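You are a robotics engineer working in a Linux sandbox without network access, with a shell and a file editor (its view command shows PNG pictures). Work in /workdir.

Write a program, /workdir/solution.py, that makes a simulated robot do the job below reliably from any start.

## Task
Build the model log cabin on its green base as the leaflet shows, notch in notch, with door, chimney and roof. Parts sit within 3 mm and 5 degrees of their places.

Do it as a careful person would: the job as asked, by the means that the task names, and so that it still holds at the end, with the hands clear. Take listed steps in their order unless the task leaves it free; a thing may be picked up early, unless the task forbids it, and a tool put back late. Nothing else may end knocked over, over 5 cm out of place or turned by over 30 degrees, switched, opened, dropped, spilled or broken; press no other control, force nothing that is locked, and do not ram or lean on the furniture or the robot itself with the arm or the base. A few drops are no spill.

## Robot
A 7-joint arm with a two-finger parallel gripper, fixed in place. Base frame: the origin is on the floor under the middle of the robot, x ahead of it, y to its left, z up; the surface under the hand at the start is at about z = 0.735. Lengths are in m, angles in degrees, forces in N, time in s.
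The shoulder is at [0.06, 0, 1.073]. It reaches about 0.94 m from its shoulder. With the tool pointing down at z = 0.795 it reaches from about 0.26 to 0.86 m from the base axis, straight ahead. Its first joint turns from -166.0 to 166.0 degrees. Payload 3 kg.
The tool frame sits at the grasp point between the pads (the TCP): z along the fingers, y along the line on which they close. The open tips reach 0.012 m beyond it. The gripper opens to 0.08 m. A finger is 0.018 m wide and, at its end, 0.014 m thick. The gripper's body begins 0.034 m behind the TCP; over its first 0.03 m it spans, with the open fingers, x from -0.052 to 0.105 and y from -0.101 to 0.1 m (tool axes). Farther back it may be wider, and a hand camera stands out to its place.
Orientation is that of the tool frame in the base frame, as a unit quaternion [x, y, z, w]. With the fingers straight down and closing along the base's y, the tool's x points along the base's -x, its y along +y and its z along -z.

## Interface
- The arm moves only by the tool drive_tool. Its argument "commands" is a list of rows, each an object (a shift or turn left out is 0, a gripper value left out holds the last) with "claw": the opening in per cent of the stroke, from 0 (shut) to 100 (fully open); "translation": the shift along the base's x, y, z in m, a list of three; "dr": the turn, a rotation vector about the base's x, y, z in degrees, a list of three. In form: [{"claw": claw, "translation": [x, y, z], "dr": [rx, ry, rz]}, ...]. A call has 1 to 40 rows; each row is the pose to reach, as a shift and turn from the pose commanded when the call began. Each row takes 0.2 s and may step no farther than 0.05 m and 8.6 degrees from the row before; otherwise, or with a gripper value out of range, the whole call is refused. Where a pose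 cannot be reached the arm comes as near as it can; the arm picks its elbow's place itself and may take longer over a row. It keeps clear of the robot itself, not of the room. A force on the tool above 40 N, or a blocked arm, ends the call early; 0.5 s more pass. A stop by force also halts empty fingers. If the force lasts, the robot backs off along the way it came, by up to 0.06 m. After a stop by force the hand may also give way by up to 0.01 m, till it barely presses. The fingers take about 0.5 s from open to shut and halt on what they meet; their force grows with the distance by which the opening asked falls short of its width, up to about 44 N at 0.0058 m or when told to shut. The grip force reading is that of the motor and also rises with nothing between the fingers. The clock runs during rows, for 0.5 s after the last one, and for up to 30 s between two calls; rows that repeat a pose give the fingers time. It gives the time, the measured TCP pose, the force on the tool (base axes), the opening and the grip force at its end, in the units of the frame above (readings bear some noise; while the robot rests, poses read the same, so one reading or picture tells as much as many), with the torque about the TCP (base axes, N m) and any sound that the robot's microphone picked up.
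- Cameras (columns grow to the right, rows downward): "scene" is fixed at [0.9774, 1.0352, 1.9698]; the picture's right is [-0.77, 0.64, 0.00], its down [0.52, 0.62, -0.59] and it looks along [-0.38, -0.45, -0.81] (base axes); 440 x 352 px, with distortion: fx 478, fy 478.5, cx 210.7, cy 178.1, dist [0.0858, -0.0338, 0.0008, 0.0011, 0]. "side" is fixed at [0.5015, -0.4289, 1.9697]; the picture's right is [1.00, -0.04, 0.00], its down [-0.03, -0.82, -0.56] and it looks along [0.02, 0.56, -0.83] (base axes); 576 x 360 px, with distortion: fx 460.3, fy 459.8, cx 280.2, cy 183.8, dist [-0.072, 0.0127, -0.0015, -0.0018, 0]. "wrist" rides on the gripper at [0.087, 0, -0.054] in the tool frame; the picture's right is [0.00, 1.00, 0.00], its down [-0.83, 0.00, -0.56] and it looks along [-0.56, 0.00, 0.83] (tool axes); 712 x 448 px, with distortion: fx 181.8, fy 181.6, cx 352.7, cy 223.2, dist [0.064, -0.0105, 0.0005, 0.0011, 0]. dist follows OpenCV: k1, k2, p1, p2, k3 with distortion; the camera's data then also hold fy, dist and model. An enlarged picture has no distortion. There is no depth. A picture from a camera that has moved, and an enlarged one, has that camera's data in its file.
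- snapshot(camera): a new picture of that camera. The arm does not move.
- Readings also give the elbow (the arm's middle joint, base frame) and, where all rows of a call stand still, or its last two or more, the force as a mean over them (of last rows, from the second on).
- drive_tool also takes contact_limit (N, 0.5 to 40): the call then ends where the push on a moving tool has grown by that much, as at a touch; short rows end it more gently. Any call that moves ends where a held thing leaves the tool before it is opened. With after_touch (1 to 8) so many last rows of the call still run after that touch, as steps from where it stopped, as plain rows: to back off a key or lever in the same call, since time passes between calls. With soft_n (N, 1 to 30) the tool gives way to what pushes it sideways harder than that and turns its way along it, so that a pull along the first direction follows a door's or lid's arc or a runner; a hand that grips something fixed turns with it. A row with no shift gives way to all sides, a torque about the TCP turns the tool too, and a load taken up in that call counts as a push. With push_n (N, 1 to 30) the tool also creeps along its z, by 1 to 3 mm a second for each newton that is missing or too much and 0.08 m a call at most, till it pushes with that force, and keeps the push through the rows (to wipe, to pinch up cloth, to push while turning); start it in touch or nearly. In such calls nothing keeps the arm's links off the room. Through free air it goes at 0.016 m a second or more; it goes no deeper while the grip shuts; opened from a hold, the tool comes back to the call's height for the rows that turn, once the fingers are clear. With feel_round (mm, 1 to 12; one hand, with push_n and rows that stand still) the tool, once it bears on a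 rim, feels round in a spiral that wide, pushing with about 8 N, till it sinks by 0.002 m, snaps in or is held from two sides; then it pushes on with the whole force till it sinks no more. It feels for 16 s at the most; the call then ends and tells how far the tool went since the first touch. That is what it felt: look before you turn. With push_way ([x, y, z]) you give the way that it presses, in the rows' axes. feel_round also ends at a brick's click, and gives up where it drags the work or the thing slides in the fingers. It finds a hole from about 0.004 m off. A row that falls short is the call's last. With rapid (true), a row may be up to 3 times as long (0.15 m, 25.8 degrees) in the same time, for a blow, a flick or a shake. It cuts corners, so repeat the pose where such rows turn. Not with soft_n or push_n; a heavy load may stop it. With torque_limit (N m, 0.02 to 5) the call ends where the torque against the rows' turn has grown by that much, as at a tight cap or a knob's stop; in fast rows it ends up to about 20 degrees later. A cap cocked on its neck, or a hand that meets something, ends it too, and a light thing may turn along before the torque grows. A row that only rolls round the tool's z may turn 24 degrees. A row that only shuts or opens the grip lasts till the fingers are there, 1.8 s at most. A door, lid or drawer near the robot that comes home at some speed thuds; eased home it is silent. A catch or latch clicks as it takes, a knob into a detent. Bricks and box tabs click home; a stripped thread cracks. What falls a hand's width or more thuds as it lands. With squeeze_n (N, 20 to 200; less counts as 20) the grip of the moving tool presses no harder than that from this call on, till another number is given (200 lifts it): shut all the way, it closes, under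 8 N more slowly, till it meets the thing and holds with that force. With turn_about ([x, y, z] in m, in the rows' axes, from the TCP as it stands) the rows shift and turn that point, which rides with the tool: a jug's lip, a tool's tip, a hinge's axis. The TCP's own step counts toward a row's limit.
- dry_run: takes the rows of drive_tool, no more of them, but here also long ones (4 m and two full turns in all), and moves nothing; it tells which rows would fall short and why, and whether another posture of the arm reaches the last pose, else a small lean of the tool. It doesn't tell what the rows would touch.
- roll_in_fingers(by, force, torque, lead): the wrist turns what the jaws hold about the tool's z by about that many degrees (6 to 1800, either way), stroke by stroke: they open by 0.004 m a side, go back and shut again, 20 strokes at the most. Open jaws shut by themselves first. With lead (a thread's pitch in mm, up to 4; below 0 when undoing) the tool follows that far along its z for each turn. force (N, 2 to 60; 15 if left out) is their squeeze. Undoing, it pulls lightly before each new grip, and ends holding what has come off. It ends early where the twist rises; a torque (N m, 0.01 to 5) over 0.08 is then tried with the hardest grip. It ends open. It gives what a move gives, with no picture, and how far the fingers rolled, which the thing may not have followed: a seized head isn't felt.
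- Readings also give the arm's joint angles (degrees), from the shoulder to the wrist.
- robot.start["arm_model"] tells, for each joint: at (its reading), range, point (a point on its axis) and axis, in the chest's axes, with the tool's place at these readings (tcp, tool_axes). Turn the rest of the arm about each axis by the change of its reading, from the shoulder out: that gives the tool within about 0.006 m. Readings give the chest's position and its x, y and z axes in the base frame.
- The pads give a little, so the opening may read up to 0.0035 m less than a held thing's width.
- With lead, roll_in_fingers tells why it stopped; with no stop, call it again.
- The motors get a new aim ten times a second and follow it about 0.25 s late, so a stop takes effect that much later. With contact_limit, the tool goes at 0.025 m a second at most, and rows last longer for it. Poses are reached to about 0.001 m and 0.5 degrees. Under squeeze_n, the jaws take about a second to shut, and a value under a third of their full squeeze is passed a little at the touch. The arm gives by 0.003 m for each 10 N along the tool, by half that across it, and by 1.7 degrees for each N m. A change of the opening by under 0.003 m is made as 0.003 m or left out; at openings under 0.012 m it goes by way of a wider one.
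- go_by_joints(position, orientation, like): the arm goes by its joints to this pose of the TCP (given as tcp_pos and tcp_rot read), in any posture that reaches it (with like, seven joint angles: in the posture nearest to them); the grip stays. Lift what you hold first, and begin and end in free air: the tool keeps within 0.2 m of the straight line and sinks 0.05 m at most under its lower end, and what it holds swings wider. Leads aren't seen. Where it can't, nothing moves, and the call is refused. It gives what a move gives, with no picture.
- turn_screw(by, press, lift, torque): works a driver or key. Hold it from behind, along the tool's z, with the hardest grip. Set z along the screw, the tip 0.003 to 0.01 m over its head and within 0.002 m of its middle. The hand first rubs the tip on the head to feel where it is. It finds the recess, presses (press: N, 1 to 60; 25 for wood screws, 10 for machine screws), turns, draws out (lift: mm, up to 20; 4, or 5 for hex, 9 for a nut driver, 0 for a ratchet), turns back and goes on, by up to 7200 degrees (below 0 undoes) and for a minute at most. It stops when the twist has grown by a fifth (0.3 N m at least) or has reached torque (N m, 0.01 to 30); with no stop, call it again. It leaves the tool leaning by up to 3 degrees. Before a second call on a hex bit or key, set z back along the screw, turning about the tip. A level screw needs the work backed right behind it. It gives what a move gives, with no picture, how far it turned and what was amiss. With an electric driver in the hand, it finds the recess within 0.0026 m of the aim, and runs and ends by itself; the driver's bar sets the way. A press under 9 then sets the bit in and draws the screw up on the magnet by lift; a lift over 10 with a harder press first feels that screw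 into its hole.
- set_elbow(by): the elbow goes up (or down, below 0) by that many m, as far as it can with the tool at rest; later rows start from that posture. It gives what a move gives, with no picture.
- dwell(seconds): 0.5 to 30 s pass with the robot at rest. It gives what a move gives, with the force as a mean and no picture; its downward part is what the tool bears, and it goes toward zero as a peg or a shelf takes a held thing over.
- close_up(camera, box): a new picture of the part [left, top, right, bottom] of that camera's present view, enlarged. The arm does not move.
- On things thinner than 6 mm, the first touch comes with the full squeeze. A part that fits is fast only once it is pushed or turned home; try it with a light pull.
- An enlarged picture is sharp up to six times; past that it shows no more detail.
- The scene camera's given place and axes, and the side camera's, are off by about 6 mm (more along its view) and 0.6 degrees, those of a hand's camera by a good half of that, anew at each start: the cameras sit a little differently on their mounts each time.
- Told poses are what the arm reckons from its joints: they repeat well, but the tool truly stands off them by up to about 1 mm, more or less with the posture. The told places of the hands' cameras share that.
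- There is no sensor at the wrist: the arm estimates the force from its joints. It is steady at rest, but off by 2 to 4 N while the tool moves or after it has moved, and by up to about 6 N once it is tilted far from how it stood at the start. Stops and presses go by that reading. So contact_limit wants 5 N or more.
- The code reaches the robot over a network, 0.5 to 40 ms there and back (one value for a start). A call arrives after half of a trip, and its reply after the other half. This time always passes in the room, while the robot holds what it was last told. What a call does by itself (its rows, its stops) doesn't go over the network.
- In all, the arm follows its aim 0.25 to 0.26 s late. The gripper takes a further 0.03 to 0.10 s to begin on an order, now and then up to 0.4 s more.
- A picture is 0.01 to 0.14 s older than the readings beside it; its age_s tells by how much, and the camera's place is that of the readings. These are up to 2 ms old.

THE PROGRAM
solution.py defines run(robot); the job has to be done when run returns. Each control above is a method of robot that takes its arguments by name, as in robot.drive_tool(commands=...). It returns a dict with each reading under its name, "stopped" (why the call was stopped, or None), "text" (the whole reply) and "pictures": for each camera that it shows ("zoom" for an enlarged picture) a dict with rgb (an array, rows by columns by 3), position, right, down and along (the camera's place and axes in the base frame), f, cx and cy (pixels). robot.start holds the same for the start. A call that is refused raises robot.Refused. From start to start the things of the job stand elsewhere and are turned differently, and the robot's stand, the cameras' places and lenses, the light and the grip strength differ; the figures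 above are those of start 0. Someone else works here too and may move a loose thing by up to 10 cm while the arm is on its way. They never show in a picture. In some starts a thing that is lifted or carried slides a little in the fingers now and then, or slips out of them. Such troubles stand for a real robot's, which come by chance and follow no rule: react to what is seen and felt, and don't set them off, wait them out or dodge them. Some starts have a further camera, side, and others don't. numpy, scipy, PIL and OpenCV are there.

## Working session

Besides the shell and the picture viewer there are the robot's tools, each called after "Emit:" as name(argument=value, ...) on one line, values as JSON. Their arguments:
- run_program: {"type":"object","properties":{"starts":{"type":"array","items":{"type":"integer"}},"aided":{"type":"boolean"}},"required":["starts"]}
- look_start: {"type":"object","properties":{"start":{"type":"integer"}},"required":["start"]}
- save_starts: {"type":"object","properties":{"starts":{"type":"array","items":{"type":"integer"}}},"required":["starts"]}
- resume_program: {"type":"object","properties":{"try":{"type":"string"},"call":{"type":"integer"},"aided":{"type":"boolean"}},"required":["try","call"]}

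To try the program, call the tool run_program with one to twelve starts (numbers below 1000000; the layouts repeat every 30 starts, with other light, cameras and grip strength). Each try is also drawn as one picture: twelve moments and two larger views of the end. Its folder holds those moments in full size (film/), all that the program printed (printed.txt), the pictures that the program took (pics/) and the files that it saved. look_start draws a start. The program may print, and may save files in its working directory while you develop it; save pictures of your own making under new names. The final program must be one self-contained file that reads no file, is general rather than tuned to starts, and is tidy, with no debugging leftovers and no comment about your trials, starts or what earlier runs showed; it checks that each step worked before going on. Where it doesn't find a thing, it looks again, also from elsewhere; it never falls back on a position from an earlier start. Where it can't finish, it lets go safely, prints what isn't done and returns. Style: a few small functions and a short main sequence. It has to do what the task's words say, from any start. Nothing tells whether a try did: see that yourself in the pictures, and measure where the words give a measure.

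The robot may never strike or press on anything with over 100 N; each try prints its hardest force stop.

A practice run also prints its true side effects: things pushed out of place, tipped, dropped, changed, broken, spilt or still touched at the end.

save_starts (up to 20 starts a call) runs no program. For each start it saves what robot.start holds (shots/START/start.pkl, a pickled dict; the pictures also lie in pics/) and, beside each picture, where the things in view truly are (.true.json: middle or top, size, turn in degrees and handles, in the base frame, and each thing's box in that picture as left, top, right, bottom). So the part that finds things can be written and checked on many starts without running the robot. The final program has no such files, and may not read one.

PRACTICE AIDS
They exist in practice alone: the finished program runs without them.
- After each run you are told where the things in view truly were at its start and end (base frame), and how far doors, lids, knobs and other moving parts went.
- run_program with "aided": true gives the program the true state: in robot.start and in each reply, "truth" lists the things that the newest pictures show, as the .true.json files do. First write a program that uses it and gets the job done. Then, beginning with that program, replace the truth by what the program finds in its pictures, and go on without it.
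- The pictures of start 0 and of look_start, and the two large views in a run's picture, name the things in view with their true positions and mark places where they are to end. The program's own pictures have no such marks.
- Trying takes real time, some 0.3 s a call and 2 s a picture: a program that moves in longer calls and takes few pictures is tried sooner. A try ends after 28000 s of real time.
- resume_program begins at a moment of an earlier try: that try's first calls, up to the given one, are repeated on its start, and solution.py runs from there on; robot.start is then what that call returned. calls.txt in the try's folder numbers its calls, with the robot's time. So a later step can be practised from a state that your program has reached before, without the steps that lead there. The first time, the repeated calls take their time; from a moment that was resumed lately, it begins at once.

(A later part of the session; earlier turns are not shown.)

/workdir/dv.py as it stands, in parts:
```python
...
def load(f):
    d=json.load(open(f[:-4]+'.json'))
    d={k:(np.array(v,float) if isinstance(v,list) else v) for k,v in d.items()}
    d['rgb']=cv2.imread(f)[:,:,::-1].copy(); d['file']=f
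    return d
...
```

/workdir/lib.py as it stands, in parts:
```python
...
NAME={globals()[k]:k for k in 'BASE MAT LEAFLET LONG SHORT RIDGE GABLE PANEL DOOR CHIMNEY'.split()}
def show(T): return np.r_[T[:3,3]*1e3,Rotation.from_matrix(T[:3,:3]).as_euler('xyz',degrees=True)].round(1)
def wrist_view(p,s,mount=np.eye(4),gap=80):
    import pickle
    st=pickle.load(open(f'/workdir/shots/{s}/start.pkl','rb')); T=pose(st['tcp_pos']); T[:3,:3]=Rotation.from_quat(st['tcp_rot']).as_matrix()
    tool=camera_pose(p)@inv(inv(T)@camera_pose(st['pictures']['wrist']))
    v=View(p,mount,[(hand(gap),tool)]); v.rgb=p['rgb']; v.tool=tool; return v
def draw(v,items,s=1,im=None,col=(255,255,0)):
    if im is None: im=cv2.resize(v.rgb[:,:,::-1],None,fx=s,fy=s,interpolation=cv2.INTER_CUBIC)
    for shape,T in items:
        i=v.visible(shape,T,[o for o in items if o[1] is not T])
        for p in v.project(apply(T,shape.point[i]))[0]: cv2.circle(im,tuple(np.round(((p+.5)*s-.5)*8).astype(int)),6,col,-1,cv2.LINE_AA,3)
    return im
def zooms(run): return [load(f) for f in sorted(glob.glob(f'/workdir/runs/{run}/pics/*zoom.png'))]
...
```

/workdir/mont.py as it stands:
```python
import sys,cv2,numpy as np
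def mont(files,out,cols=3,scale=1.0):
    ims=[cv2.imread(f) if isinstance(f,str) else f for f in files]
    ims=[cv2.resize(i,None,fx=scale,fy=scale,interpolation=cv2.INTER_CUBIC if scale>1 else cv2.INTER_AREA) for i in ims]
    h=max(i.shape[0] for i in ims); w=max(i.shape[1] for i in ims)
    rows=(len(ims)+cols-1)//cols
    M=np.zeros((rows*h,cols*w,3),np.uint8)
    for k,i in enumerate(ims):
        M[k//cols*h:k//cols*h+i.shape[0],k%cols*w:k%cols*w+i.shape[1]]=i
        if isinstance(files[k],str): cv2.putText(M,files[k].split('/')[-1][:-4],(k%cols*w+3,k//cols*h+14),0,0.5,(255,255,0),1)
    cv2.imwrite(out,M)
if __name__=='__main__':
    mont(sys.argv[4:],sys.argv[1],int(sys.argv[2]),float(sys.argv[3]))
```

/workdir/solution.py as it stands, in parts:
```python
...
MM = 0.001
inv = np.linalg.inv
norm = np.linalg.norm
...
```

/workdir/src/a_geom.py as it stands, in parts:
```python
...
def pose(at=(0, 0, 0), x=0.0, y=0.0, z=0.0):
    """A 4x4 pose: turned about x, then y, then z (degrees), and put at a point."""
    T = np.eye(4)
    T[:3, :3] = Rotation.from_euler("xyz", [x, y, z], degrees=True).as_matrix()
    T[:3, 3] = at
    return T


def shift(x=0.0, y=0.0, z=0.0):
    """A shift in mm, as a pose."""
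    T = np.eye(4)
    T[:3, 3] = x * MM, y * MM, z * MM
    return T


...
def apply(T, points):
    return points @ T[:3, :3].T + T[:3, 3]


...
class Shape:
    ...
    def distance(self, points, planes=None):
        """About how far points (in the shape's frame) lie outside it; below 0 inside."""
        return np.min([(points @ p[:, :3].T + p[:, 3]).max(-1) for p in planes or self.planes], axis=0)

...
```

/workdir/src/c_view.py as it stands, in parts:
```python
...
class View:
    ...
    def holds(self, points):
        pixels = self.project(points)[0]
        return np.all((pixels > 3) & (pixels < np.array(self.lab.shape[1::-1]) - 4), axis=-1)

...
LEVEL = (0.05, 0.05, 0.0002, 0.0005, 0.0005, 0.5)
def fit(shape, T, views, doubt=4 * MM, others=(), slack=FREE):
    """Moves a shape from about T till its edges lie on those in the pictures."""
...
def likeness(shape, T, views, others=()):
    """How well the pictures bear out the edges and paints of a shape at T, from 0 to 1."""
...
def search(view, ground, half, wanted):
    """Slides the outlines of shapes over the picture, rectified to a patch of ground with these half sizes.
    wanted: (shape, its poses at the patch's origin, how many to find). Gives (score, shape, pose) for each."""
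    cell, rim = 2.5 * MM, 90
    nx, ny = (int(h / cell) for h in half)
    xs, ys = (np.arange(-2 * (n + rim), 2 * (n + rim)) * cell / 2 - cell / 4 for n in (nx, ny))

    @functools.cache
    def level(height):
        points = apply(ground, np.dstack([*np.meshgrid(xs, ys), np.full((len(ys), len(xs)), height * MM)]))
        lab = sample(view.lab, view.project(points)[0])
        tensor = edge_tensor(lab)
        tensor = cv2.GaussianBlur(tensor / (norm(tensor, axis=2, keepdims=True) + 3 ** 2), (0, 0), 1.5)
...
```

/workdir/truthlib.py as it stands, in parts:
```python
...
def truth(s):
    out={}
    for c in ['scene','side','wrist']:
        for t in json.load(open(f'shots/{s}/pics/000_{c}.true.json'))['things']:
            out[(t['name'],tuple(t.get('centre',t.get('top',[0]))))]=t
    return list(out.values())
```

```bash
cd /workdir && cat > t11.py <<'E'
exec(open('lib.py').read())
import pickle,warnings; warnings.simplefilter('ignore')
I=np.eye(4)
ROLLS=[pose(x=a) for a in range(0,180,30)]
GUESS={LONG:ROLLS,SHORT:ROLLS,RIDGE:ROLLS,PANEL:[pose(x=a) for a in (0,-15,15)]}
COUNT={LONG:6,SHORT:4,RIDGE:1,GABLE:2,PANEL:2,DOOR:1,CHIMNEY:1}
def measure(shape,T,views,others,doubt):
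    views=[v for v in views if v.holds(apply(T,shape.corners)).mean()>.5]
    if not views: return 0,T
    fits=[fit(shape,T@G,views,doubt,others,slack=(.01,)*3+(.2,)*3) for G in GUESS.get(shape,[I])]
    return max(((likeness(shape,F,views,others),F) for F in fits),key=lambda f:f[0])
def gap(a,A,b,B):
    out=1
    for (s,S),(t,U) in (((a,A),(b,B)),((b,B),(a,A))):
        p=apply(inv(U)@S,s.point); p=p[np.all((p>t.low-.02)&(p<t.high+.02),axis=1)]
        if len(p): out=min(out,t.distance(p).min())
    return out
KIND={'long toy log':LONG,'short toy log':SHORT,'toy gable':GABLE,'toy roof panel':PANEL,'toy ridge pole':RIDGE,'toy chimney':CHIMNEY}
for s in map(int,sys.argv[1:]):
    P=zooms(f'010_start{s}'); m,B=np.load(f'tmp/mount_{s}.npy'); V=[wrist_view(p,s,m) for p in P[1:7]]
    C=pickle.load(open(f'tmp/cand_{s}.pkl','rb')); t0=time.time()
    M=[]; seen=[]
    for sc,n,T,k in sorted(C,key=lambda c:-c[0]):
        sh=globals()[n]
        if sc<.1 or any(o is sh and norm((T-U)[:3,3])<.006 for o,U in seen): continue
        seen.append((sh,T)); M.append((*measure(sh,T,V,[],4*MM),sh,sc))
    found=[]; out=[f'== {s} {len(M)} {time.time()-t0:.1f}']
    for lk,T,sh,sc in sorted(M,key=lambda f:-f[0]):
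        if lk>.2 and all(gap(sh,T,*o)>-3*MM for o in found+[(BASE,B)]):
            extra=sum(o[0] is sh for o in found)>=COUNT[sh]
            c=apply(T,(sh.low+sh.high)/2); tr=[np.array(t['centre']) for t in truth(s) if KIND.get(t['name']) is sh]
            e=(min([c-x for x in tr],key=norm)*1e3).round(1) if tr else ''
            if extra or len(e)==0 or norm(e)>3 or lk<.5 or abs(show(T)[3])>10: out.append(f"{'EXTRA' if extra else '     '} {NAME[sh]} {lk:.2f} {sc:.2f} {show(inv(B)@T)} {e}")
            if not extra: found.append((sh,T))
    print('\n'.join(out),'\nfound',len(found))
E
(python3 t11.py 0 1 7 10 12 > tmp/a.txt & python3 t11.py 16 18 22 24 26 > tmp/b.txt; wait); cat tmp/a.txt tmp/b.txt
```

```text
== 0 134 28.7
      SHORT 0.71 0.42 [ 252.4  -69.8   -6.4 -178.8    0.3    0.1] [ 0.2  0.3 -0.4]
      SHORT 0.69 0.46 [ 252.4 -119.7   -6.6  179.8    0.1    0.1] [ 0.9 -0.1 -0.6]
      RIDGE 0.67 0.50 [  12.4 -160.    -8.7  170.6    0.7    0. ] [0.7 0.1 1.3]
      LONG 0.66 0.46 [-227.9  -69.6   -6.9 -175.5   -0.1   -0. ] [ 0.6 -0.1 -0.9]
      SHORT 0.65 0.40 [ 252.5  -19.7   -6.5 -178.8    0.3    0.2] [ 0.7 -0.4 -0.5]
      CHIMNEY 0.63 0.40 [410.   33.1 -15.9  -1.   -0.6 114.7] 
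      LONG 0.60 0.39 [-228.2   30.4   -6.7 -177.6   -0.2   -0.2] [ 0.1  0.8 -0.7]
EXTRA SHORT 0.43 0.30 [-381.1  126.7   -8.3  173.4    1.5  145. ] [-344.   551.    -2.3]
EXTRA SHORT 0.42 0.16 [ 543.2 -264.5   -0.5  139.9  -14.6    2.3] [ 139.3 -273.     5.5]
      DOOR 0.42 0.43 [-377.4   48.2  -20.2   -5.1   -3.2   -1.5] 
EXTRA GABLE 0.36 0.26 [ 528.7 -113.2   -1.1    4.4   -0.1   -0. ] [  93.9 -297.8    5.5]
EXTRA CHIMNEY 0.36 0.34 [-251.9   38.8   42.4  113.6   62.   117.6] 
EXTRA LONG 0.35 0.15 [ 437.6 -266.3  -13.5  -17.6  -15.4    2.7] [ 402.3 -538.6   -7.5]
EXTRA LONG 0.33 0.19 [ 541.8 -112.3   -6.9   77.5    0.5   -0.3] [ 549.9 -538.4   -0.9]
EXTRA RIDGE 0.31 0.27 [-230.7   35.3  -30.9  155.    -0.5    0.2] [-33.3 310.  -20.9]
EXTRA CHIMNEY 0.31 0.32 [ -19.4 -182.5  -21.5   86.2   -1.3   90.3] 
EXTRA LONG 0.30 0.16 [ 416.9 -264.3   -2.1  -17.3   12.6   -2.4] [ 389.1 -522.6    3.9]
EXTRA SHORT 0.30 0.17 [ 548.4 -109.4  -22.7   24.1   -5.1   -1.5] [ 217.6 -202.   -16.7]
EXTRA CHIMNEY 0.28 0.32 [ 15.3 218.9 -12.   83.7  70.2  73.3] 
EXTRA SHORT 0.28 0.15 [ 407.7 -265.6  -10.3  123.7   -2.6    0.4] [  42.7 -178.1   -4.4]
EXTRA CHIMNEY 0.28 0.32 [  -1.9 -184.9    4.    87.    -0.5  -92.2] 
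EXTRA SHORT 0.27 0.11 [236.3 217.1   1.9 144.7   7.9 166.4] [156.6 178.6   7.9]
EXTRA LONG 0.26 0.15 [ 251.   213.8    0.6 -169.    -7.6   -8.7] [ 468.7 -208.2    6.6]
EXTRA LONG 0.25 0.13 [-523.4 -107.2  -37.6  128.2   -1.3   -0.5] [-263.   -79.8  -27.6]
EXTRA LONG 0.24 0.12 [ 531.3  230.5  -15.    82.8   -1.  -179.7] [ 678.8 -394.4   -9. ]
EXTRA CHIMNEY 0.24 0.35 [345.4 -73.5  -6.3 -10.1  79.2 -99.9] 
EXTRA LONG 0.24 0.13 [-621.3  147.8  -18.    86.8   -0.4   89.4] [-152.   169.7   -7.9]
EXTRA CHIMNEY 0.24 0.33 [-384.7    7.6  -29.2    0.5    5.5    5.8] 
EXTRA CHIMNEY 0.22 0.33 [-411.8 -188.1    0.3   82.3   -7.4  172.1] 
EXTRA LONG 0.22 0.11 [-621.2  174.1  -18.2  177.7   -1.5   88.8] [-133.4  188.3   -8.2]
EXTRA CHIMNEY 0.21 0.30 [145.9  78.2   5.2  88.9 -21.7   0.8] 
EXTRA LONG 0.21 0.11 [463.8 -31.8 -14.1 132.4   1.7  89.3] [ 480.6 -497.3   -8.1]
EXTRA SHORT 0.21 0.13 [463.1 -44.6 -12.7 128.2  -1.   90.4] [ 167.1 -130.8   -6.7] 
found 17
== 1 129 27.2
      SHORT 0.66 0.51 [ 252.3 -169.8   -6.7  178.2    0.1   -0. ] [ 0.1  0.5 -0.7]
      LONG 0.63 0.47 [-228.1 -119.5   -7.3 -177.1   -0.    -0. ] [-0.5  0.3 -1.3]
      SHORT 0.61 0.42 [ 252.3  -69.3   -6.8 -175.1    0.4    0. ] [ 0.1  0.7 -0.8]
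      CHIMNEY 0.61 0.41 [440.9  41.7 -17.    0.3  -0.  134.8] 
      LONG 0.59 0.41 [-228.2  -69.1   -7.1 -173.4   -0.4   -0.1] [-0.1  1.  -1.1]
      LONG 0.50 0.40 [-228.5   31.2   -6.8 -171.5   -0.6   -0.3] [-0.4  1.3 -0.8]
      LONG 0.48 0.36 [-228.1   82.1   -7.    10.8   -0.3   -0.2] [ 0.8  2.1 -1. ]
      SHORT 0.47 0.36 [252.3 -18.5  -7.2  11.5   0.2   0. ] [ 1.   1.6 -1.2]
      DOOR 0.44 0.44 [-378.    48.4  -20.4    4.9    2.6  178.3] 
EXTRA SHORT 0.42 0.20 [ 544.6 -263.9   -1.4  151.5  -13.7    2.2] [ 140.6 -272.5    4.6]
EXTRA CHIMNEY 0.36 0.33 [ -20.6 -183.7  -16.5   91.5    3.    90.1] 
      LONG 0.34 0.17 [ 541.5 -266.2  -17.1  -18.7   -1.4    0.3] [ 402.8 -459.    -2.1]
EXTRA CHIMNEY 0.31 0.30 [  46.1 -182.7  -11.    93.6    1.6  -90.4] 
EXTRA CHIMNEY 0.31 0.30 [ -0.4 160.4   0.9  96.1  72.1 102.7] 
EXTRA CHIMNEY 0.28 0.32 [ 11.7 213.5  -8.2  68.2  83.7  68.8] 
EXTRA LONG 0.27 0.15 [-111.2 -227.6  -17.2   36.2    1.9    2.5] [-32.1  29.2  -2.2]
EXTRA LONG 0.26 0.11 [241.3 204.    8.7 179.7 -10.   -9. ] [ 419.3 -243.1   14.7]
EXTRA CHIMNEY 0.25 0.35 [-305.5 -179.4  -14.9  160.6   76.9  -20.3] 
EXTRA SHORT 0.24 0.22 [-101.  -227.1  -16.7  169.5    2.1    2.4] [-290.5  209.4  -10.7]
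EXTRA CHIMNEY 0.20 0.32 [-367.9  -10.4  -37.2   -3.     9.5   93.8]  
found 17
== 7 124 25.9
      SHORT 0.70 0.51 [ 252.3 -169.8   -5.7  176.5   -0.     0.1] [-0.4 -0.8  0.3]
      CHIMNEY 0.70 0.47 [477.6 -22.7 -13.2  41.1  87.4  51.3] 
      SHORT 0.70 0.41 [ 252.3  -69.8   -6.1 -179.7    0.2    0.1] [ 0.1  0.1 -0.1]
      LONG 0.69 0.51 [-227.9 -119.7   -7.5 -179.5    0.1   -0. ] [-0.3 -0.4 -1.5]
      SHORT 0.68 0.39 [ 252.4  -19.8   -6.1 -179.7    0.5    0.2] [-0.5 -0.6 -0.1]
      SHORT 0.67 0.44 [ 252.3 -119.7   -6.1 -180.     0.1    0.1] [-0.1 -0.2 -0. ]
      LONG 0.66 0.46 [-228.   -69.6   -7.4 -178.9   -0.1    0. ] [ 0.   0.2 -1.4]
      LONG 0.61 0.40 [-228.   -19.4   -7.6 -178.    -0.1   -0.1] [-0.5 -0.3 -1.6]
      LONG 0.53 0.27 [-228.    30.6   -7.4 -178.5   -0.1   -0.1] [-0.3  0.2 -1.4]
EXTRA SHORT 0.53 0.35 [-212.8 -119.8   -6.1  140.3    1.4    0.1] [-329.7  327.9   -0.1]
      DOOR 0.51 0.45 [-379.5   51.7  -17.7    0.2   -0.3   -0.7] 
EXTRA SHORT 0.46 0.18 [ 539.  -263.    -1.8  -18.1  -12.     1.8] [ 136.9 -269.2    4.2]
      LONG 0.39 0.20 [-291.   156.4  -12.8  179.3    3.4   47.4] [-0.1  0.7 -2.8]
EXTRA SHORT 0.39 0.17 [ 404.2 -264.3  -11.9  -20.5   -0.9    0.2] [  40.4 -174.9   -5.9]
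EXTRA CHIMNEY 0.37 0.31 [ -16.8 -183.2   -7.    93.2   -1.2   90.4] 
EXTRA LONG 0.35 0.17 [ 413.7 -263.    -3.7  -16.3   13.9   -2.5] [ 353.1 -554.7    2.3]
EXTRA CHIMNEY 0.30 0.28 [  48.1 -183.4    0.5   96.3    1.3  -90.2] 
EXTRA LONG 0.29 0.13 [-626.5  143.5  -17.1   61.6   -0.8   89.4] [ 52.1 225.5  -2.1]
EXTRA SHORT 0.28 0.15 [-626.9  127.6  -17.5   59.     0.3   90.8] [-519.3  724.4  -11.6]
EXTRA CHIMNEY 0.27 0.33 [-215.8 -149.9   12.    88.6   -1.9  -86. ] 
EXTRA LONG 0.27 0.14 [-628.5  104.1  -19.2   64.5   -2.    88.3] [ 22.9 198.9  -4.3]
EXTRA CHIMNEY 0.26 0.28 [ 112.7  200.1    8.7 -155.6   81.  -163.4] 
EXTRA CHIMNEY 0.26 0.33 [-382.5   14.5  -25.4    5.1    4.5    4.1] 
EXTRA CHIMNEY 0.23 0.29 [ 42.1 259.4  -3.8  82.2  -0.9  49.8] 
EXTRA LONG 0.21 0.17 [ 303.3 -209.2   -2.7   18.8   19.    -0.6] [ 312.9 -438.6    3.3]
EXTRA LONG 0.20 0.15 [ 136.9 -209.9  -29.2  127.6    3.4   -0. ] [ 194.5 -321.7  -23.2] 
found 17
== 10 115 23.8
      SHORT 0.66 0.50 [ 252.3 -170.    -5.8  178.5   -0.    -0. ] [0.3 0.2 0.2]
      SHORT 0.64 0.42 [ 252.3  -69.7   -6.1 -176.     0.3    0.2] [ 0.2  0.  -0.1]
      LONG 0.63 0.34 [-235.9 -213.3  -14.3   38.8    0.7    2.5] [ 0.4 -0.3  0.7]
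      SHORT 0.63 0.45 [ 252.3 -119.8   -6.3 -177.7    0.1   -0. ] [-0.2 -0.4 -0.3]
      CHIMNEY 0.60 0.42 [463.4  52.7 -13.2  15.   86.1  18.6] 
      LONG 0.59 0.49 [-227.4 -119.7   -7.  -178.1   -0.1    0. ] [ 0.6 -0.1 -0.9]
      SHORT 0.56 0.37 [252.5 -19.3  -6.1  14.4   0.5   0.2] [ 0.9  0.5 -0.1]
      LONG 0.54 0.44 [-227.8  -69.5   -6.9 -174.5   -0.4   -0.1] [-0.2 -0.3 -0.9]
      LONG 0.51 0.37 [-228.1  -19.2   -6.9   10.5   -0.5   -0.1] [ 0.2  0.5 -0.9]
      LONG 0.46 0.33 [-227.7   30.4   -6.8    8.    -0.    -0.1] [ 0.5  0.2 -0.8]
      LONG 0.34 0.25 [ 259.   -63.3  -30.7 -174.2    2.8    0.7] [ 348.4 -340.1  -24.7]
      DOOR 0.33 0.41 [-377.7   48.   -20.6    5.1    2.6  177.5] 
EXTRA CHIMNEY 0.33 0.32 [-255.5   40.1   40.1  105.7   63.3  108.2] 
EXTRA LONG 0.32 0.28 [ 259.  -169.4  -30.9  146.1    2.4   -0. ] [ 309.4 -379.2  -25. ]
EXTRA LONG 0.32 0.23 [-394.4  148.3  -21.     9.1    0.2   14.2] [-0.9 -2.5 -6. ]
EXTRA LONG 0.32 0.23 [259.   -9.8 -31.1  12.1   2.7   0.9] [ 351.3 -337.3  -25.1]
EXTRA LONG 0.28 0.11 [ 540.5 -267.2  -18.2  149.7   -0.9    0.1] [ 511.3 -587.4   -3.2]
EXTRA SHORT 0.27 0.15 [ 547.3 -268.2  -23.    30.6   -6.1    0.8] [ 139.4 -277.9  -17.1]
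EXTRA CHIMNEY 0.26 0.26 [ 17.1 148.6   0.7 103.3  74.4 107.1] 
EXTRA RIDGE 0.26 0.28 [-389.8  148.3  -12.5  164.5    6.6   20.6] [-13.7 485.3  -2.5]
EXTRA SHORT 0.24 0.16 [-410.2  146.   -23.2   -6.8    1.6   15.6] [-350.8  586.1  -17.1]
EXTRA CHIMNEY 0.24 0.26 [-167.7 -179.5    1.5   32.3   84.3 -145.9] 
EXTRA SHORT 0.24 0.14 [-380.2  153.4  -21.9   35.2   -4.3   13.7] [-324.3  570.1  -15.9]
EXTRA LONG 0.22 0.11 [ 415.9 -263.7    1.6  -17.4   14.    -2.5] [ 425.7 -496.8   16.6]
EXTRA LONG 0.21 0.12 [255.6 224.2  -9.   45.3  -7.4  -6.8] [ 479.4 -204.5   -3. ] 
found 16
== 12 127 28.4
      LONG 0.67 0.46 [-204.3 -217.9  -16.4 -174.2   -0.1  176.6] [ 0.5 -0.1 -1.4]
      SHORT 0.66 0.43 [ 251.9  -69.4   -6.4 -177.     0.6    0.3] [-0.3 -0.6 -0.4]
      CHIMNEY 0.66 0.44 [421.4  69.2 -16.4   0.1   0.  164.7] 
      SHORT 0.66 0.53 [ 252.2 -169.4   -6.3  177.8    0.3    0.1] [-0.  -0.4 -0.3]
      LONG 0.61 0.44 [-227.8  -19.3   -7.7 -177.3   -0.1   -0.1] [ 0.7 -0.3 -1.7]
      SHORT 0.60 0.41 [ 219.   -20.5   -6.3 -178.3    0.5    0.8] [ 0.  -0.8 -0.3]
      DOOR 0.50 0.45 [-377.2   47.8  -19.9   -5.1   -3.1   -1.2] 
EXTRA SHORT 0.46 0.35 [-212.4  -69.    -8.8    9.2   -1.    -0.3] [-338.7  270.7   -2.8]
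EXTRA LONG 0.40 0.20 [ 314.3 -264.9   -8.7  -16.5   -3.5    0.9] [ 333.1 -400.7    6.3]
EXTRA SHORT 0.36 0.20 [ 295.1 -267.9  -26.4  -17.2   -5.6    1.3] [ -39.6 -100.3  -20.4]
EXTRA SHORT 0.36 0.24 [-212.9   82.1   -8.6  -11.9    0.9  179.3] [-232.   377.7   -2.6]
      RIDGE 0.32 0.22 [644.8 245.4 -24.6  90.3  -4.1  95.1] [ 778.9 -101.8   -5.5]
EXTRA SHORT 0.32 0.20 [ 256.6 -266.6  -17.7  -23.6    3.4   -0.4] [-65.8 -72.1 -11.7]
EXTRA RIDGE 0.32 0.30 [-473.7  -46.6   -7.4   99.8    5.4  162.3] [-217.2  484.7   11.6]
EXTRA LONG 0.25 0.15 [-630.9  151.4  -26.1   44.7    1.6   90.9] [-232.8  335.7  -20.1]
EXTRA GABLE 0.25 0.36 [-173.6 -210.7   16.3    0.3   -6.4    2.1] [-472.4  131.7   22.9]
EXTRA CHIMNEY 0.24 0.30 [-204.3  194.6   -9.6  -98.6   74.4   -7.4] 
EXTRA SHORT 0.22 0.21 [ 141.2 -209.    -7.7   42.2    0.8   -0. ] [-106.4   50.3   -1.6]
EXTRA LONG 0.22 0.19 [ 191.5 -208.9  -10.   131.2    7.3   -0.3] [ 286.2 -274.2    5. ]
EXTRA SHORT 0.22 0.14 [-623.1  241.1  -20.4  105.2   -0.5   89.8] [-408.7  780.5  -14.5]
EXTRA LONG 0.22 0.22 [ 136.7 -209.1   -8.6   43.8    4.8   -0.3] [ 247.4 -235.5    6.5]
EXTRA LONG 0.21 0.15 [-623.6  236.8  -21.   104.3   -1.7   88.2] [-167.1  390.9  -15. ]
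EXTRA LONG 0.20 0.15 [292.5 216.7  -4.7  17.6 -14.2 -11.9] [ 465.  -272.5    1.3]
EXTRA CHIMNEY 0.20 0.32 [-366.8   -9.7  -38.    -3.3    9.5   93. ] 
EXTRA LONG 0.20 0.15 [-515.    16.8  -14.    27.7    3.1  160.6] [-211.4  193.7   -8. ]
EXTRA CHIMNEY 0.20 0.29 [-11.  270.7  12.9  87.6  -6.1  63.5] 
EXTRA CHIMNEY 0.20 0.33 [-367.1   -9.5  -37.9   -2.8    9.2   95.4]  
found 17
== 16 108 22.6
      LONG 0.74 0.45 [-286.7 -225.9  -14.2  176.8   -0.7  171.9] [-0.6 -0.3  0.8]
      CHIMNEY 0.70 0.46 [431.8  79.9 -17.4   0.1  -0.1 147.6] 
      PANEL 0.65 0.28 [-432.5 -105.1  -13.9  -22.3   -0.3   89.2] [-0.7 -0.3 -0.6]
      SHORT 0.65 0.43 [ 252.2  -69.4   -6.9 -172.8    0.3    0.1] [-0.1 -0.2 -0.9]
      SHORT 0.62 0.44 [ 252.2 -119.6   -6.9 -179.3    0.2    0.1] [-0.3 -0.2 -0.9]
      SHORT 0.60 0.40 [ 252.3  -19.4   -7.3 -178.9    0.3    0.1] [-0.1 -0.3 -1.3]
      LONG 0.58 0.42 [-227.9 -119.9   -7.1 -179.8   -0.     0. ] [-0.5 -0.1 -1.1]
      LONG 0.56 0.33 [-227.9  -69.7   -7.  -177.    -0.1    0. ] [-0.4 -0.1 -1. ]
EXTRA SHORT 0.55 0.36 [-271.8 -228.2  -14.5    1.7   -0.5  171.9] [-108.8  523.8   -8.5]
      LONG 0.49 0.30 [-228.    30.3   -7.  -178.5   -0.1   -0.1] [-0.3 -0.  -1. ]
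      DOOR 0.48 0.44 [-379.1   51.   -17.4    0.1    0.6  178.9] 
      LONG 0.47 0.24 [-227.8   80.7   -6.9 -175.1   -0.1   -0.1] [ 0.  -0.2 -1. ]
EXTRA CHIMNEY 0.46 0.32 [-381.5  -64.     6.5   87.    -6.8    0.5] 
EXTRA CHIMNEY 0.43 0.34 [-21.7 167.4  -1.   80.   52.4  81.6] 
EXTRA LONG 0.28 0.29 [ 279.1 -172.    -5.1    2.8   -1.2  176.5] [ -52.7 -507.1    0.9]
EXTRA CHIMNEY 0.23 0.38 [-358.6  -11.9  -29.2  -11.1   -5.     8.2] 
EXTRA CHIMNEY 0.22 0.35 [102.6 270.7   2.4 -98.9  67.2 175.6] 
EXTRA SHORT 0.21 0.16 [-391.1 -211.1   -9.1    2.4   -4.6  172.2] [-91.7 643.1  -3.1]
EXTRA CHIMNEY 0.20 0.35 [-116.3  -53.1   13.6   88.6  -14.8 -179.7] 
EXTRA LONG 0.20 0.14 [-422.7 -209.7  -15.9    0.3    1.6  174.7] [ 15.7 135.7  -0.9] 
found 17
== 18 114 25.0
      CHIMNEY 0.75 0.54 [472.6  -5.5 -11.4  27.   88.1  19.3] 
      RIDGE 0.65 0.54 [  12.3 -159.7   -8.9  179.5   -0.6   -0.1] [0.  0.5 1.1]
      SHORT 0.64 0.48 [ 252.7 -169.8   -6.2  176.1   -0.     0. ] [ 0.8  0.5 -0.2]
      LONG 0.64 0.51 [-228.3 -169.9   -8.1  177.2    0.1    0.1] [-0.4  0.4 -2.1]
      SHORT 0.61 0.44 [ 252.8 -119.5   -6.5 -177.6   -0.    -0. ] [ 0.7  0.8 -0.4]
      SHORT 0.60 0.41 [ 252.7  -69.3   -6.8 -175.9    0.     0.1] [ 0.3  1.2 -0.8]
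      PANEL 0.60 0.58 [-409.2 -117.5  -14.3    1.5    0.5   68.5] [-1.2  1.8 -2.6]
      LONG 0.57 0.41 [-228.4  -68.7   -8.3 -171.5   -0.1   -0. ] [-0.6  1.6 -2.3]
      SHORT 0.53 0.34 [ 252.8  -18.9   -6.9 -173.6    0.1    0. ] [ 1.2  1.5 -0.8]
      DOOR 0.52 0.41 [-380.4   52.5  -18.9   -0.2    0.3  178.9] 
      LONG 0.52 0.39 [-228.6  -18.4   -8.4 -175.8   -0.2   -0.2] [ 0.1  2.1 -2.4]
      LONG 0.50 0.32 [-300.9  155.8  -11.5 -169.7    3.2   62.5] [-0.8  2.  -1.5]
      LONG 0.46 0.37 [-228.6   32.2   -8.4    5.9   -0.3   -0.1] [ 0.1  2.8 -2.4]
EXTRA CHIMNEY 0.36 0.32 [ 56.4 165.2  -0.8  94.9  71.1  98.7] 
EXTRA CHIMNEY 0.27 0.36 [  -2.5 -183.2    2.6   88.8    1.2  -91.3] 
EXTRA CHIMNEY 0.20 0.37 [-361.6  -12.5  -34.5  -11.8   -3.8    8. ]  
found 17
== 22 129 28.3
      CHIMNEY 0.74 0.46 [446.3  45.8 -17.1  -0.    0.1 118.4] 
      SHORT 0.68 0.52 [ 252.2 -170.    -7.1  176.9    0.    -0.1] [ 0.4  0.3 -1.1]
      LONG 0.67 0.51 [-227.9 -119.8   -6.7 -178.2    0.    -0. ] [ 0.4  0.2 -0.7]
      SHORT 0.66 0.47 [ 252.1 -119.6   -7.3 -179.2    0.     0. ] [ 1.  -0.  -1.3]
      LONG 0.65 0.47 [-227.9  -69.8   -6.6 -177.1   -0.    -0. ] [ 0.8  0.6 -0.6]
      SHORT 0.65 0.44 [ 252.1  -69.4   -7.3 -178.5    0.2    0. ] [ 0.6  0.4 -1.3]
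      LONG 0.64 0.43 [-228.   -19.5   -7.  -177.1   -0.1   -0.1] [ 0.3  0.1 -1. ]
      SHORT 0.63 0.41 [ 252.2  -19.4   -7.3 -179.1    0.1    0. ] [ 1.   0.8 -1.3]
      DOOR 0.52 0.44 [-377.7   48.2  -20.2   -4.9   -2.7   -1. ] 
      LONG 0.50 0.21 [-329.2  205.6  -17.    83.9   -0.1   18.5] [ 1.8 -0.1 -2. ]
EXTRA SHORT 0.47 0.35 [-213.   -69.7   -6.6    5.9   -0.1    0. ] [-328.7  329.1   -0.6]
EXTRA SHORT 0.38 0.17 [ 441.3 -261.2   12.1  148.6   -4.9    0.9] [  69.8 -197.9   18.1]
EXTRA CHIMNEY 0.37 0.35 [-233.5   54.9   15.5  135.    69.1  141.7] 
EXTRA LONG 0.36 0.16 [ 437.4 -266.9  -18.6  148.3  -13.3    2.5] [ 367.  -574.2  -12.6]
EXTRA CHIMNEY 0.34 0.37 [ 108.7  239.9    3.1 -167.5   82.1 -165.5] 
EXTRA SHORT 0.29 0.15 [ 403.4 -263.6   -1.2  149.7    4.4   -0.9] [  41.3 -172.8    4.8]
EXTRA LONG 0.25 0.13 [-287.5  199.3   -4.2    6.     1.7   15.4] [ 26.8 -34.   10.8]
EXTRA LONG 0.25 0.17 [-598.7  -88.5  -22.     4.    -7.3 -178.5] [-274.7  249.5  -16. ]
EXTRA GABLE 0.24 0.21 [-513.5   44.4  -20.     3.3   16.2    7.9] [-526.8  547.   -14.1]
EXTRA CHIMNEY 0.20 0.37 [-362.2   -5.9  -32.2   -8.    -4.2    5.6]  
found 17
== 24 125 26.0
      SHORT 0.67 0.50 [ 252.5 -169.8   -6.5  176.9   -0.2    0. ] [ 0.7 -0.1 -0.5]
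      SHORT 0.64 0.43 [ 252.4  -69.3   -6.7 -172.8    0.2    0.1] [ 1.2  0.  -0.7]
      LONG 0.60 0.45 [-228.4  -69.1   -7.5 -172.1   -0.1    0. ] [ 1.3  0.8 -1.5]
      LONG 0.59 0.28 [-390.9  132.8  -10.2   32.7    2.9  147.1] [ 0.1  0.3 -0.2]
      CHIMNEY 0.58 0.39 [396.7  29.8 -17.   -0.6   0.6 170.5] 
      SHORT 0.55 0.40 [ 252.6  -19.3   -6.7 -174.9    0.4    0.1] [ 1.2 -0.2 -0.7]
      LONG 0.53 0.39 [-228.5  -18.4   -8.  -170.7   -0.4   -0.1] [ 2.  1. -2.]
      LONG 0.52 0.39 [-228.7   31.3   -7.7 -174.5   -0.5   -0.4] [ 1.7  1.1 -1.7]
      DOOR 0.42 0.43 [-378.2   48.9  -21.     4.9    2.7  177.9] 
EXTRA SHORT 0.41 0.16 [ 542.2 -265.1   -4.8  136.8  -14.9    2.2] [ -94.5 -289.9    1.2]
EXTRA CHIMNEY 0.30 0.31 [-13.2 152.4   2.5 104.5  75.3 100.5] 
EXTRA LONG 0.27 0.15 [ 414.7 -264.3   -2.2  -21.2   14.2   -2.5] [ -93.7 -642.4    3.8]
EXTRA CHIMNEY 0.27 0.35 [  3.  196.2  -8.6 107.3  86.1 103.6] 
EXTRA LONG 0.25 0.15 [ 541.6 -112.5   -5.4   26.4   -2.6   -0.8] [   8.1 -769.2    0.6]
EXTRA LONG 0.24 0.12 [243.4 207.3   3.7 124.2 -10.9  -9.9] [ 177.8 -470.9    9.7]
EXTRA CHIMNEY 0.22 0.34 [-390.3   10.1  -28.7    5.9   -0.9   94. ] 
EXTRA SHORT 0.21 0.17 [ 144.6 -209.7  -13.2   43.8  -11.     0.7] [-39.2 107.7  -7.2] 
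found 17
== 26 123 28.4
      CHIMNEY 0.74 0.47 [477.8 -22.3 -12.9  13.9  87.9  13.6] 
      SHORT 0.70 0.42 [ 309.3  -64.7   -6.6 -177.7    0.     6.6] [ 0.4  1.  -0.6]
      SHORT 0.67 0.52 [ 252.6 -169.9   -6.8  178.5   -0.2    0. ] [ 0.   0.6 -0.8]
      LONG 0.66 0.52 [-227.9 -119.9   -6.9 -179.4    0.     0.1] [-0.7  0.5 -0.9]
      SHORT 0.65 0.45 [ 252.7 -119.5   -7.4 -178.9    0.     0.1] [ 0.7  0.2 -1.4]
      SHORT 0.65 0.37 [ 252.5  -19.6   -6.8 -178.8    0.1    0.1] [ 0.1  0.  -0.8]
      RIDGE 0.65 0.49 [  12.4 -160.1   -6.9    1.2    2.6    0.2] [-0.1  0.3  3.1]
      LONG 0.64 0.48 [-228.   -69.6   -6.9 -177.2   -0.2   -0.1] [-0.2  0.2 -0.9]
      LONG 0.63 0.39 [-228.3   30.    -6.7  173.1   -0.2   -0.2] [-1.   0.9 -0.7]
EXTRA PANEL 0.61 0.16 [-465.1  -68.8  -15.3   -0.6    5.8  131.6] [-0.4 -0.1  0.5]
      LONG 0.61 0.40 [-228.2  -19.4   -6.9 -176.5   -0.4   -0.2] [ 0.1  0.8 -0.9]
EXTRA SHORT 0.52 0.39 [-181.3 -181.2   -7.4   -0.1   -0.8   17.9] [-315.1  299.2   -1.4]
      DOOR 0.51 0.42 [-380.    52.4  -16.4   -1.5   -0.7  178.4] 
EXTRA SHORT 0.48 0.35 [-213.1  -69.8   -5.8    7.6    0.5    0.1] [-293.8  364.5    0.2]
EXTRA SHORT 0.46 0.39 [-210.  -190.5   -7.    43.4    0.9   18. ] [-341.9  313.    -1. ]
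EXTRA RIDGE 0.43 0.40 [-229.8 -112.7  -25.5   64.4   -0.1    0.1] [-138.   205.   -15.5]
EXTRA GABLE 0.29 0.25 [-397.6  185.8  -17.2   22.    -5.     3.8] [-390.8  530.3  -12. ]
EXTRA RIDGE 0.29 0.22 [-385.1  201.9  -13.6   34.7   -1.    -0.9] [-25.5 537.3  -3.6]
      LONG 0.29 0.20 [-391.1  194.4   -9.8   78.6    1.2    7.8] [1.  3.2 5.2]
EXTRA CHIMNEY 0.23 0.35 [ 204.5  226.3    0.8  -83.8   73.6 -175.2] 
EXTRA CHIMNEY 0.22 0.33 [-192.4  173.9  -16.1  -64.3   71.4   23.8] 
EXTRA CHIMNEY 0.22 0.31 [-364.9   -4.4  -33.8   -4.6    7.6   97.8] 
EXTRA LONG 0.22 0.12 [314.  219.5  -4.1  49.   -2.6  -1.9] [ 516.6 -248.2    1.9]
EXTRA SHORT 0.22 0.14 [ 563.2 -110.3  -18.1   24.    -3.3   -0.5] [ 147.9 -210.7  -12.1]
EXTRA CHIMNEY 0.21 0.31 [-116.3  -54.7   14.6   88.7  -13.4 -179.3] 
EXTRA SHORT 0.21 0.13 [ 579.  -116.3    1.4  164.     7.3    1.9] [ 154.8 -226.1    7.3] 
found 17
```

```bash
cd /workdir && python3 mont.py tmp/m.png 3 0.85 runs/010_start{7,10,26,1,12,22}/pics/005_zoom.png
```

```text
(no output)
```

View /workdir/tmp/m.png

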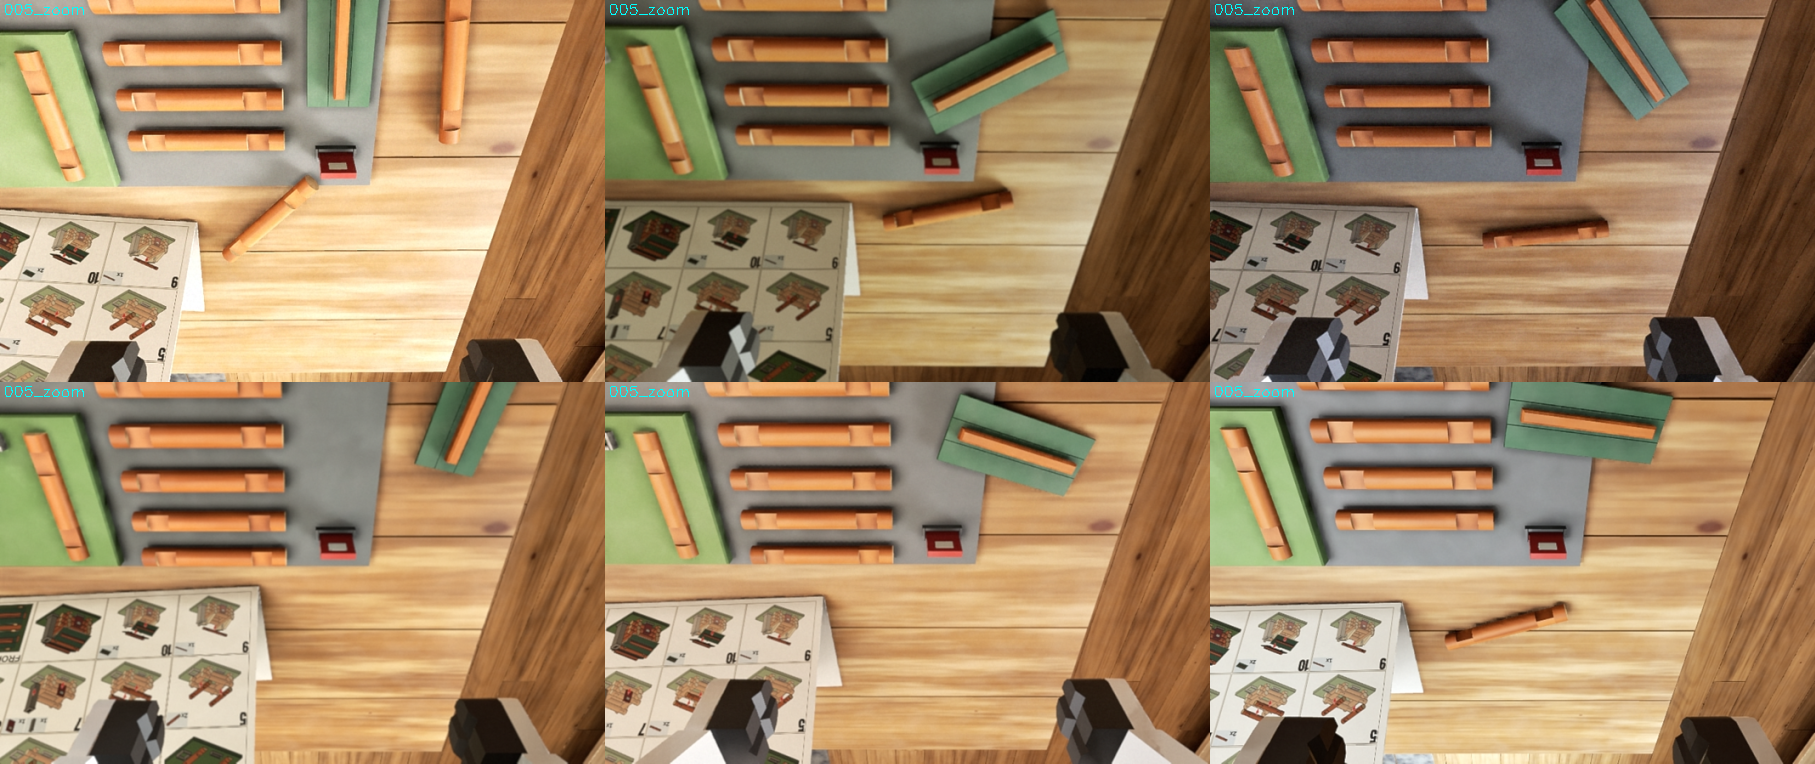

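```bash
cd /workdir && python3 - <<'E'
s=open('src/c_view.py').read()
s=s.replace("    cell, rim = 2.5 * MM, 90\n","    cell = 2.5 * MM\n    rim = int(max(norm(apply(T, shape.corners)[:, :2], axis=1).max() for shape, poses, _ in wanted for T in poses) / cell) + 2\n")
open('src/c_view.py','w').write(s)
E
cat > t12.py <<'E'
exec(open('lib.py').read())
ims=[]
for s in (0,1,7,10,12,16,18,22,24,26):
    P=zooms(f'010_start{s}'); m,B=np.load(f'tmp/mount_{s}.npy'); V=[wrist_view(p,s,m) for p in P[1:7]]
    t0=time.time()
    (sc,_,L),=search(V[5],B@shift(0,150,-27),(.2,.12),[(LEAFLET,[pose(z=a) for a in range(-24,25,2)],1)])
    L1=fit(LEAFLET,L,V,8*MM,slack=(.02,.02,.002,.1,.01,.2)); 
    M=fit(MAT,B@shift(13,-51,-27),V,12*MM,[(BASE,B)],LEVEL)
    print(s,round(sc,2),show(inv(B)@L),show(inv(B)@L1),round(likeness(LEAFLET,L1,V),2),show(inv(B)@M),round(likeness(MAT,M,V,[(BASE,B)]),2),round(time.time()-t0,1))
    if s in(0,7,16,22): ims+=[draw(V[k],[(LEAFLET,L1),(MAT,M)]) for k in (5,3)]
mont(ims,'tmp/m.png',2,1)
E
python3 t12.py
```

```text
0 0.24 [-75. 165. -27.   0.   0.  -6.] [-73.9 159.3 -21.2   4.4  -0.5  -7.3] 0.59 [ 12.4 -49.  -24.9   0.1   0.   -0. ] 0.41 0.4
1 0.29 [-157.5  235.   -27.     0.     0.   -24. ] [-166.3  237.8  -26.    -0.9   -0.2  -23.7] 0.2 [ 11.2 -49.2 -25.6   0.1  -0.   -0.1] 0.44 0.4
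7 0.22 [ 57.5 267.5 -27.    0.    0.  -10. ] [ 71.  269.3 -23.   -5.1  -0.   -9.5] 0.24 [ 12.  -49.2 -25.4   0.1  -0.   -0. ] 0.49 0.3
10 0.14 [ -2.5 247.5 -27.    0.    0.    0. ] [-16.3 277.7 -28.3   3.   -1.1  -2.2] 0.27 [ 12.2 -49.2 -25.2   0.1  -0.    0. ] 0.37 0.4
12 0.24 [-102.5  262.5  -27.     0.     0.   -24. ] [-99.3 261.4 -26.4  10.9  -0.4 -25.6] 0.24 [ 12.1 -48.9 -25.4   0.1   0.   -0. ] 0.39 0.4
16 0.47 [-87.5 157.5 -27.    0.    0.    4. ] [-89.5 152.7 -18.8  -0.2  -0.3   4.7] 0.74 [ 12.7 -49.  -25.2   0.1   0.   -0. ] 0.38 0.4
18 0.56 [-12.5 157.5 -27.    0.    0.    2. ] [-11.5 151.5 -18.2  -0.2  -0.2   1.1] 0.71 [ 14.1 -49.2 -25.4   0.1   0.1  -0. ] 0.47 0.3
22 0.6 [ 30. 175. -27.   0.   0.   2.] [ 26.1 169.  -19.5   0.2  -0.2   1.5] 0.76 [ 11.2 -48.6 -25.6   0.1  -0.   -0.1] 0.44 0.3
24 0.46 [-82.5 157.5 -27.    0.    0.   -8. ] [-82.  151.5 -19.1   2.   -0.9  -8.8] 0.73 [ 13.  -48.9 -25.2   0.1   0.   -0. ] 0.36 0.3
26 0.45 [  5. 140. -27.   0.   0.  -2.] [  1.3 135.4 -17.4  -1.   -0.   -2.4] 0.76 [ 12.  -48.9 -25.2   0.1  -0.   -0.1] 0.41 0.4
```

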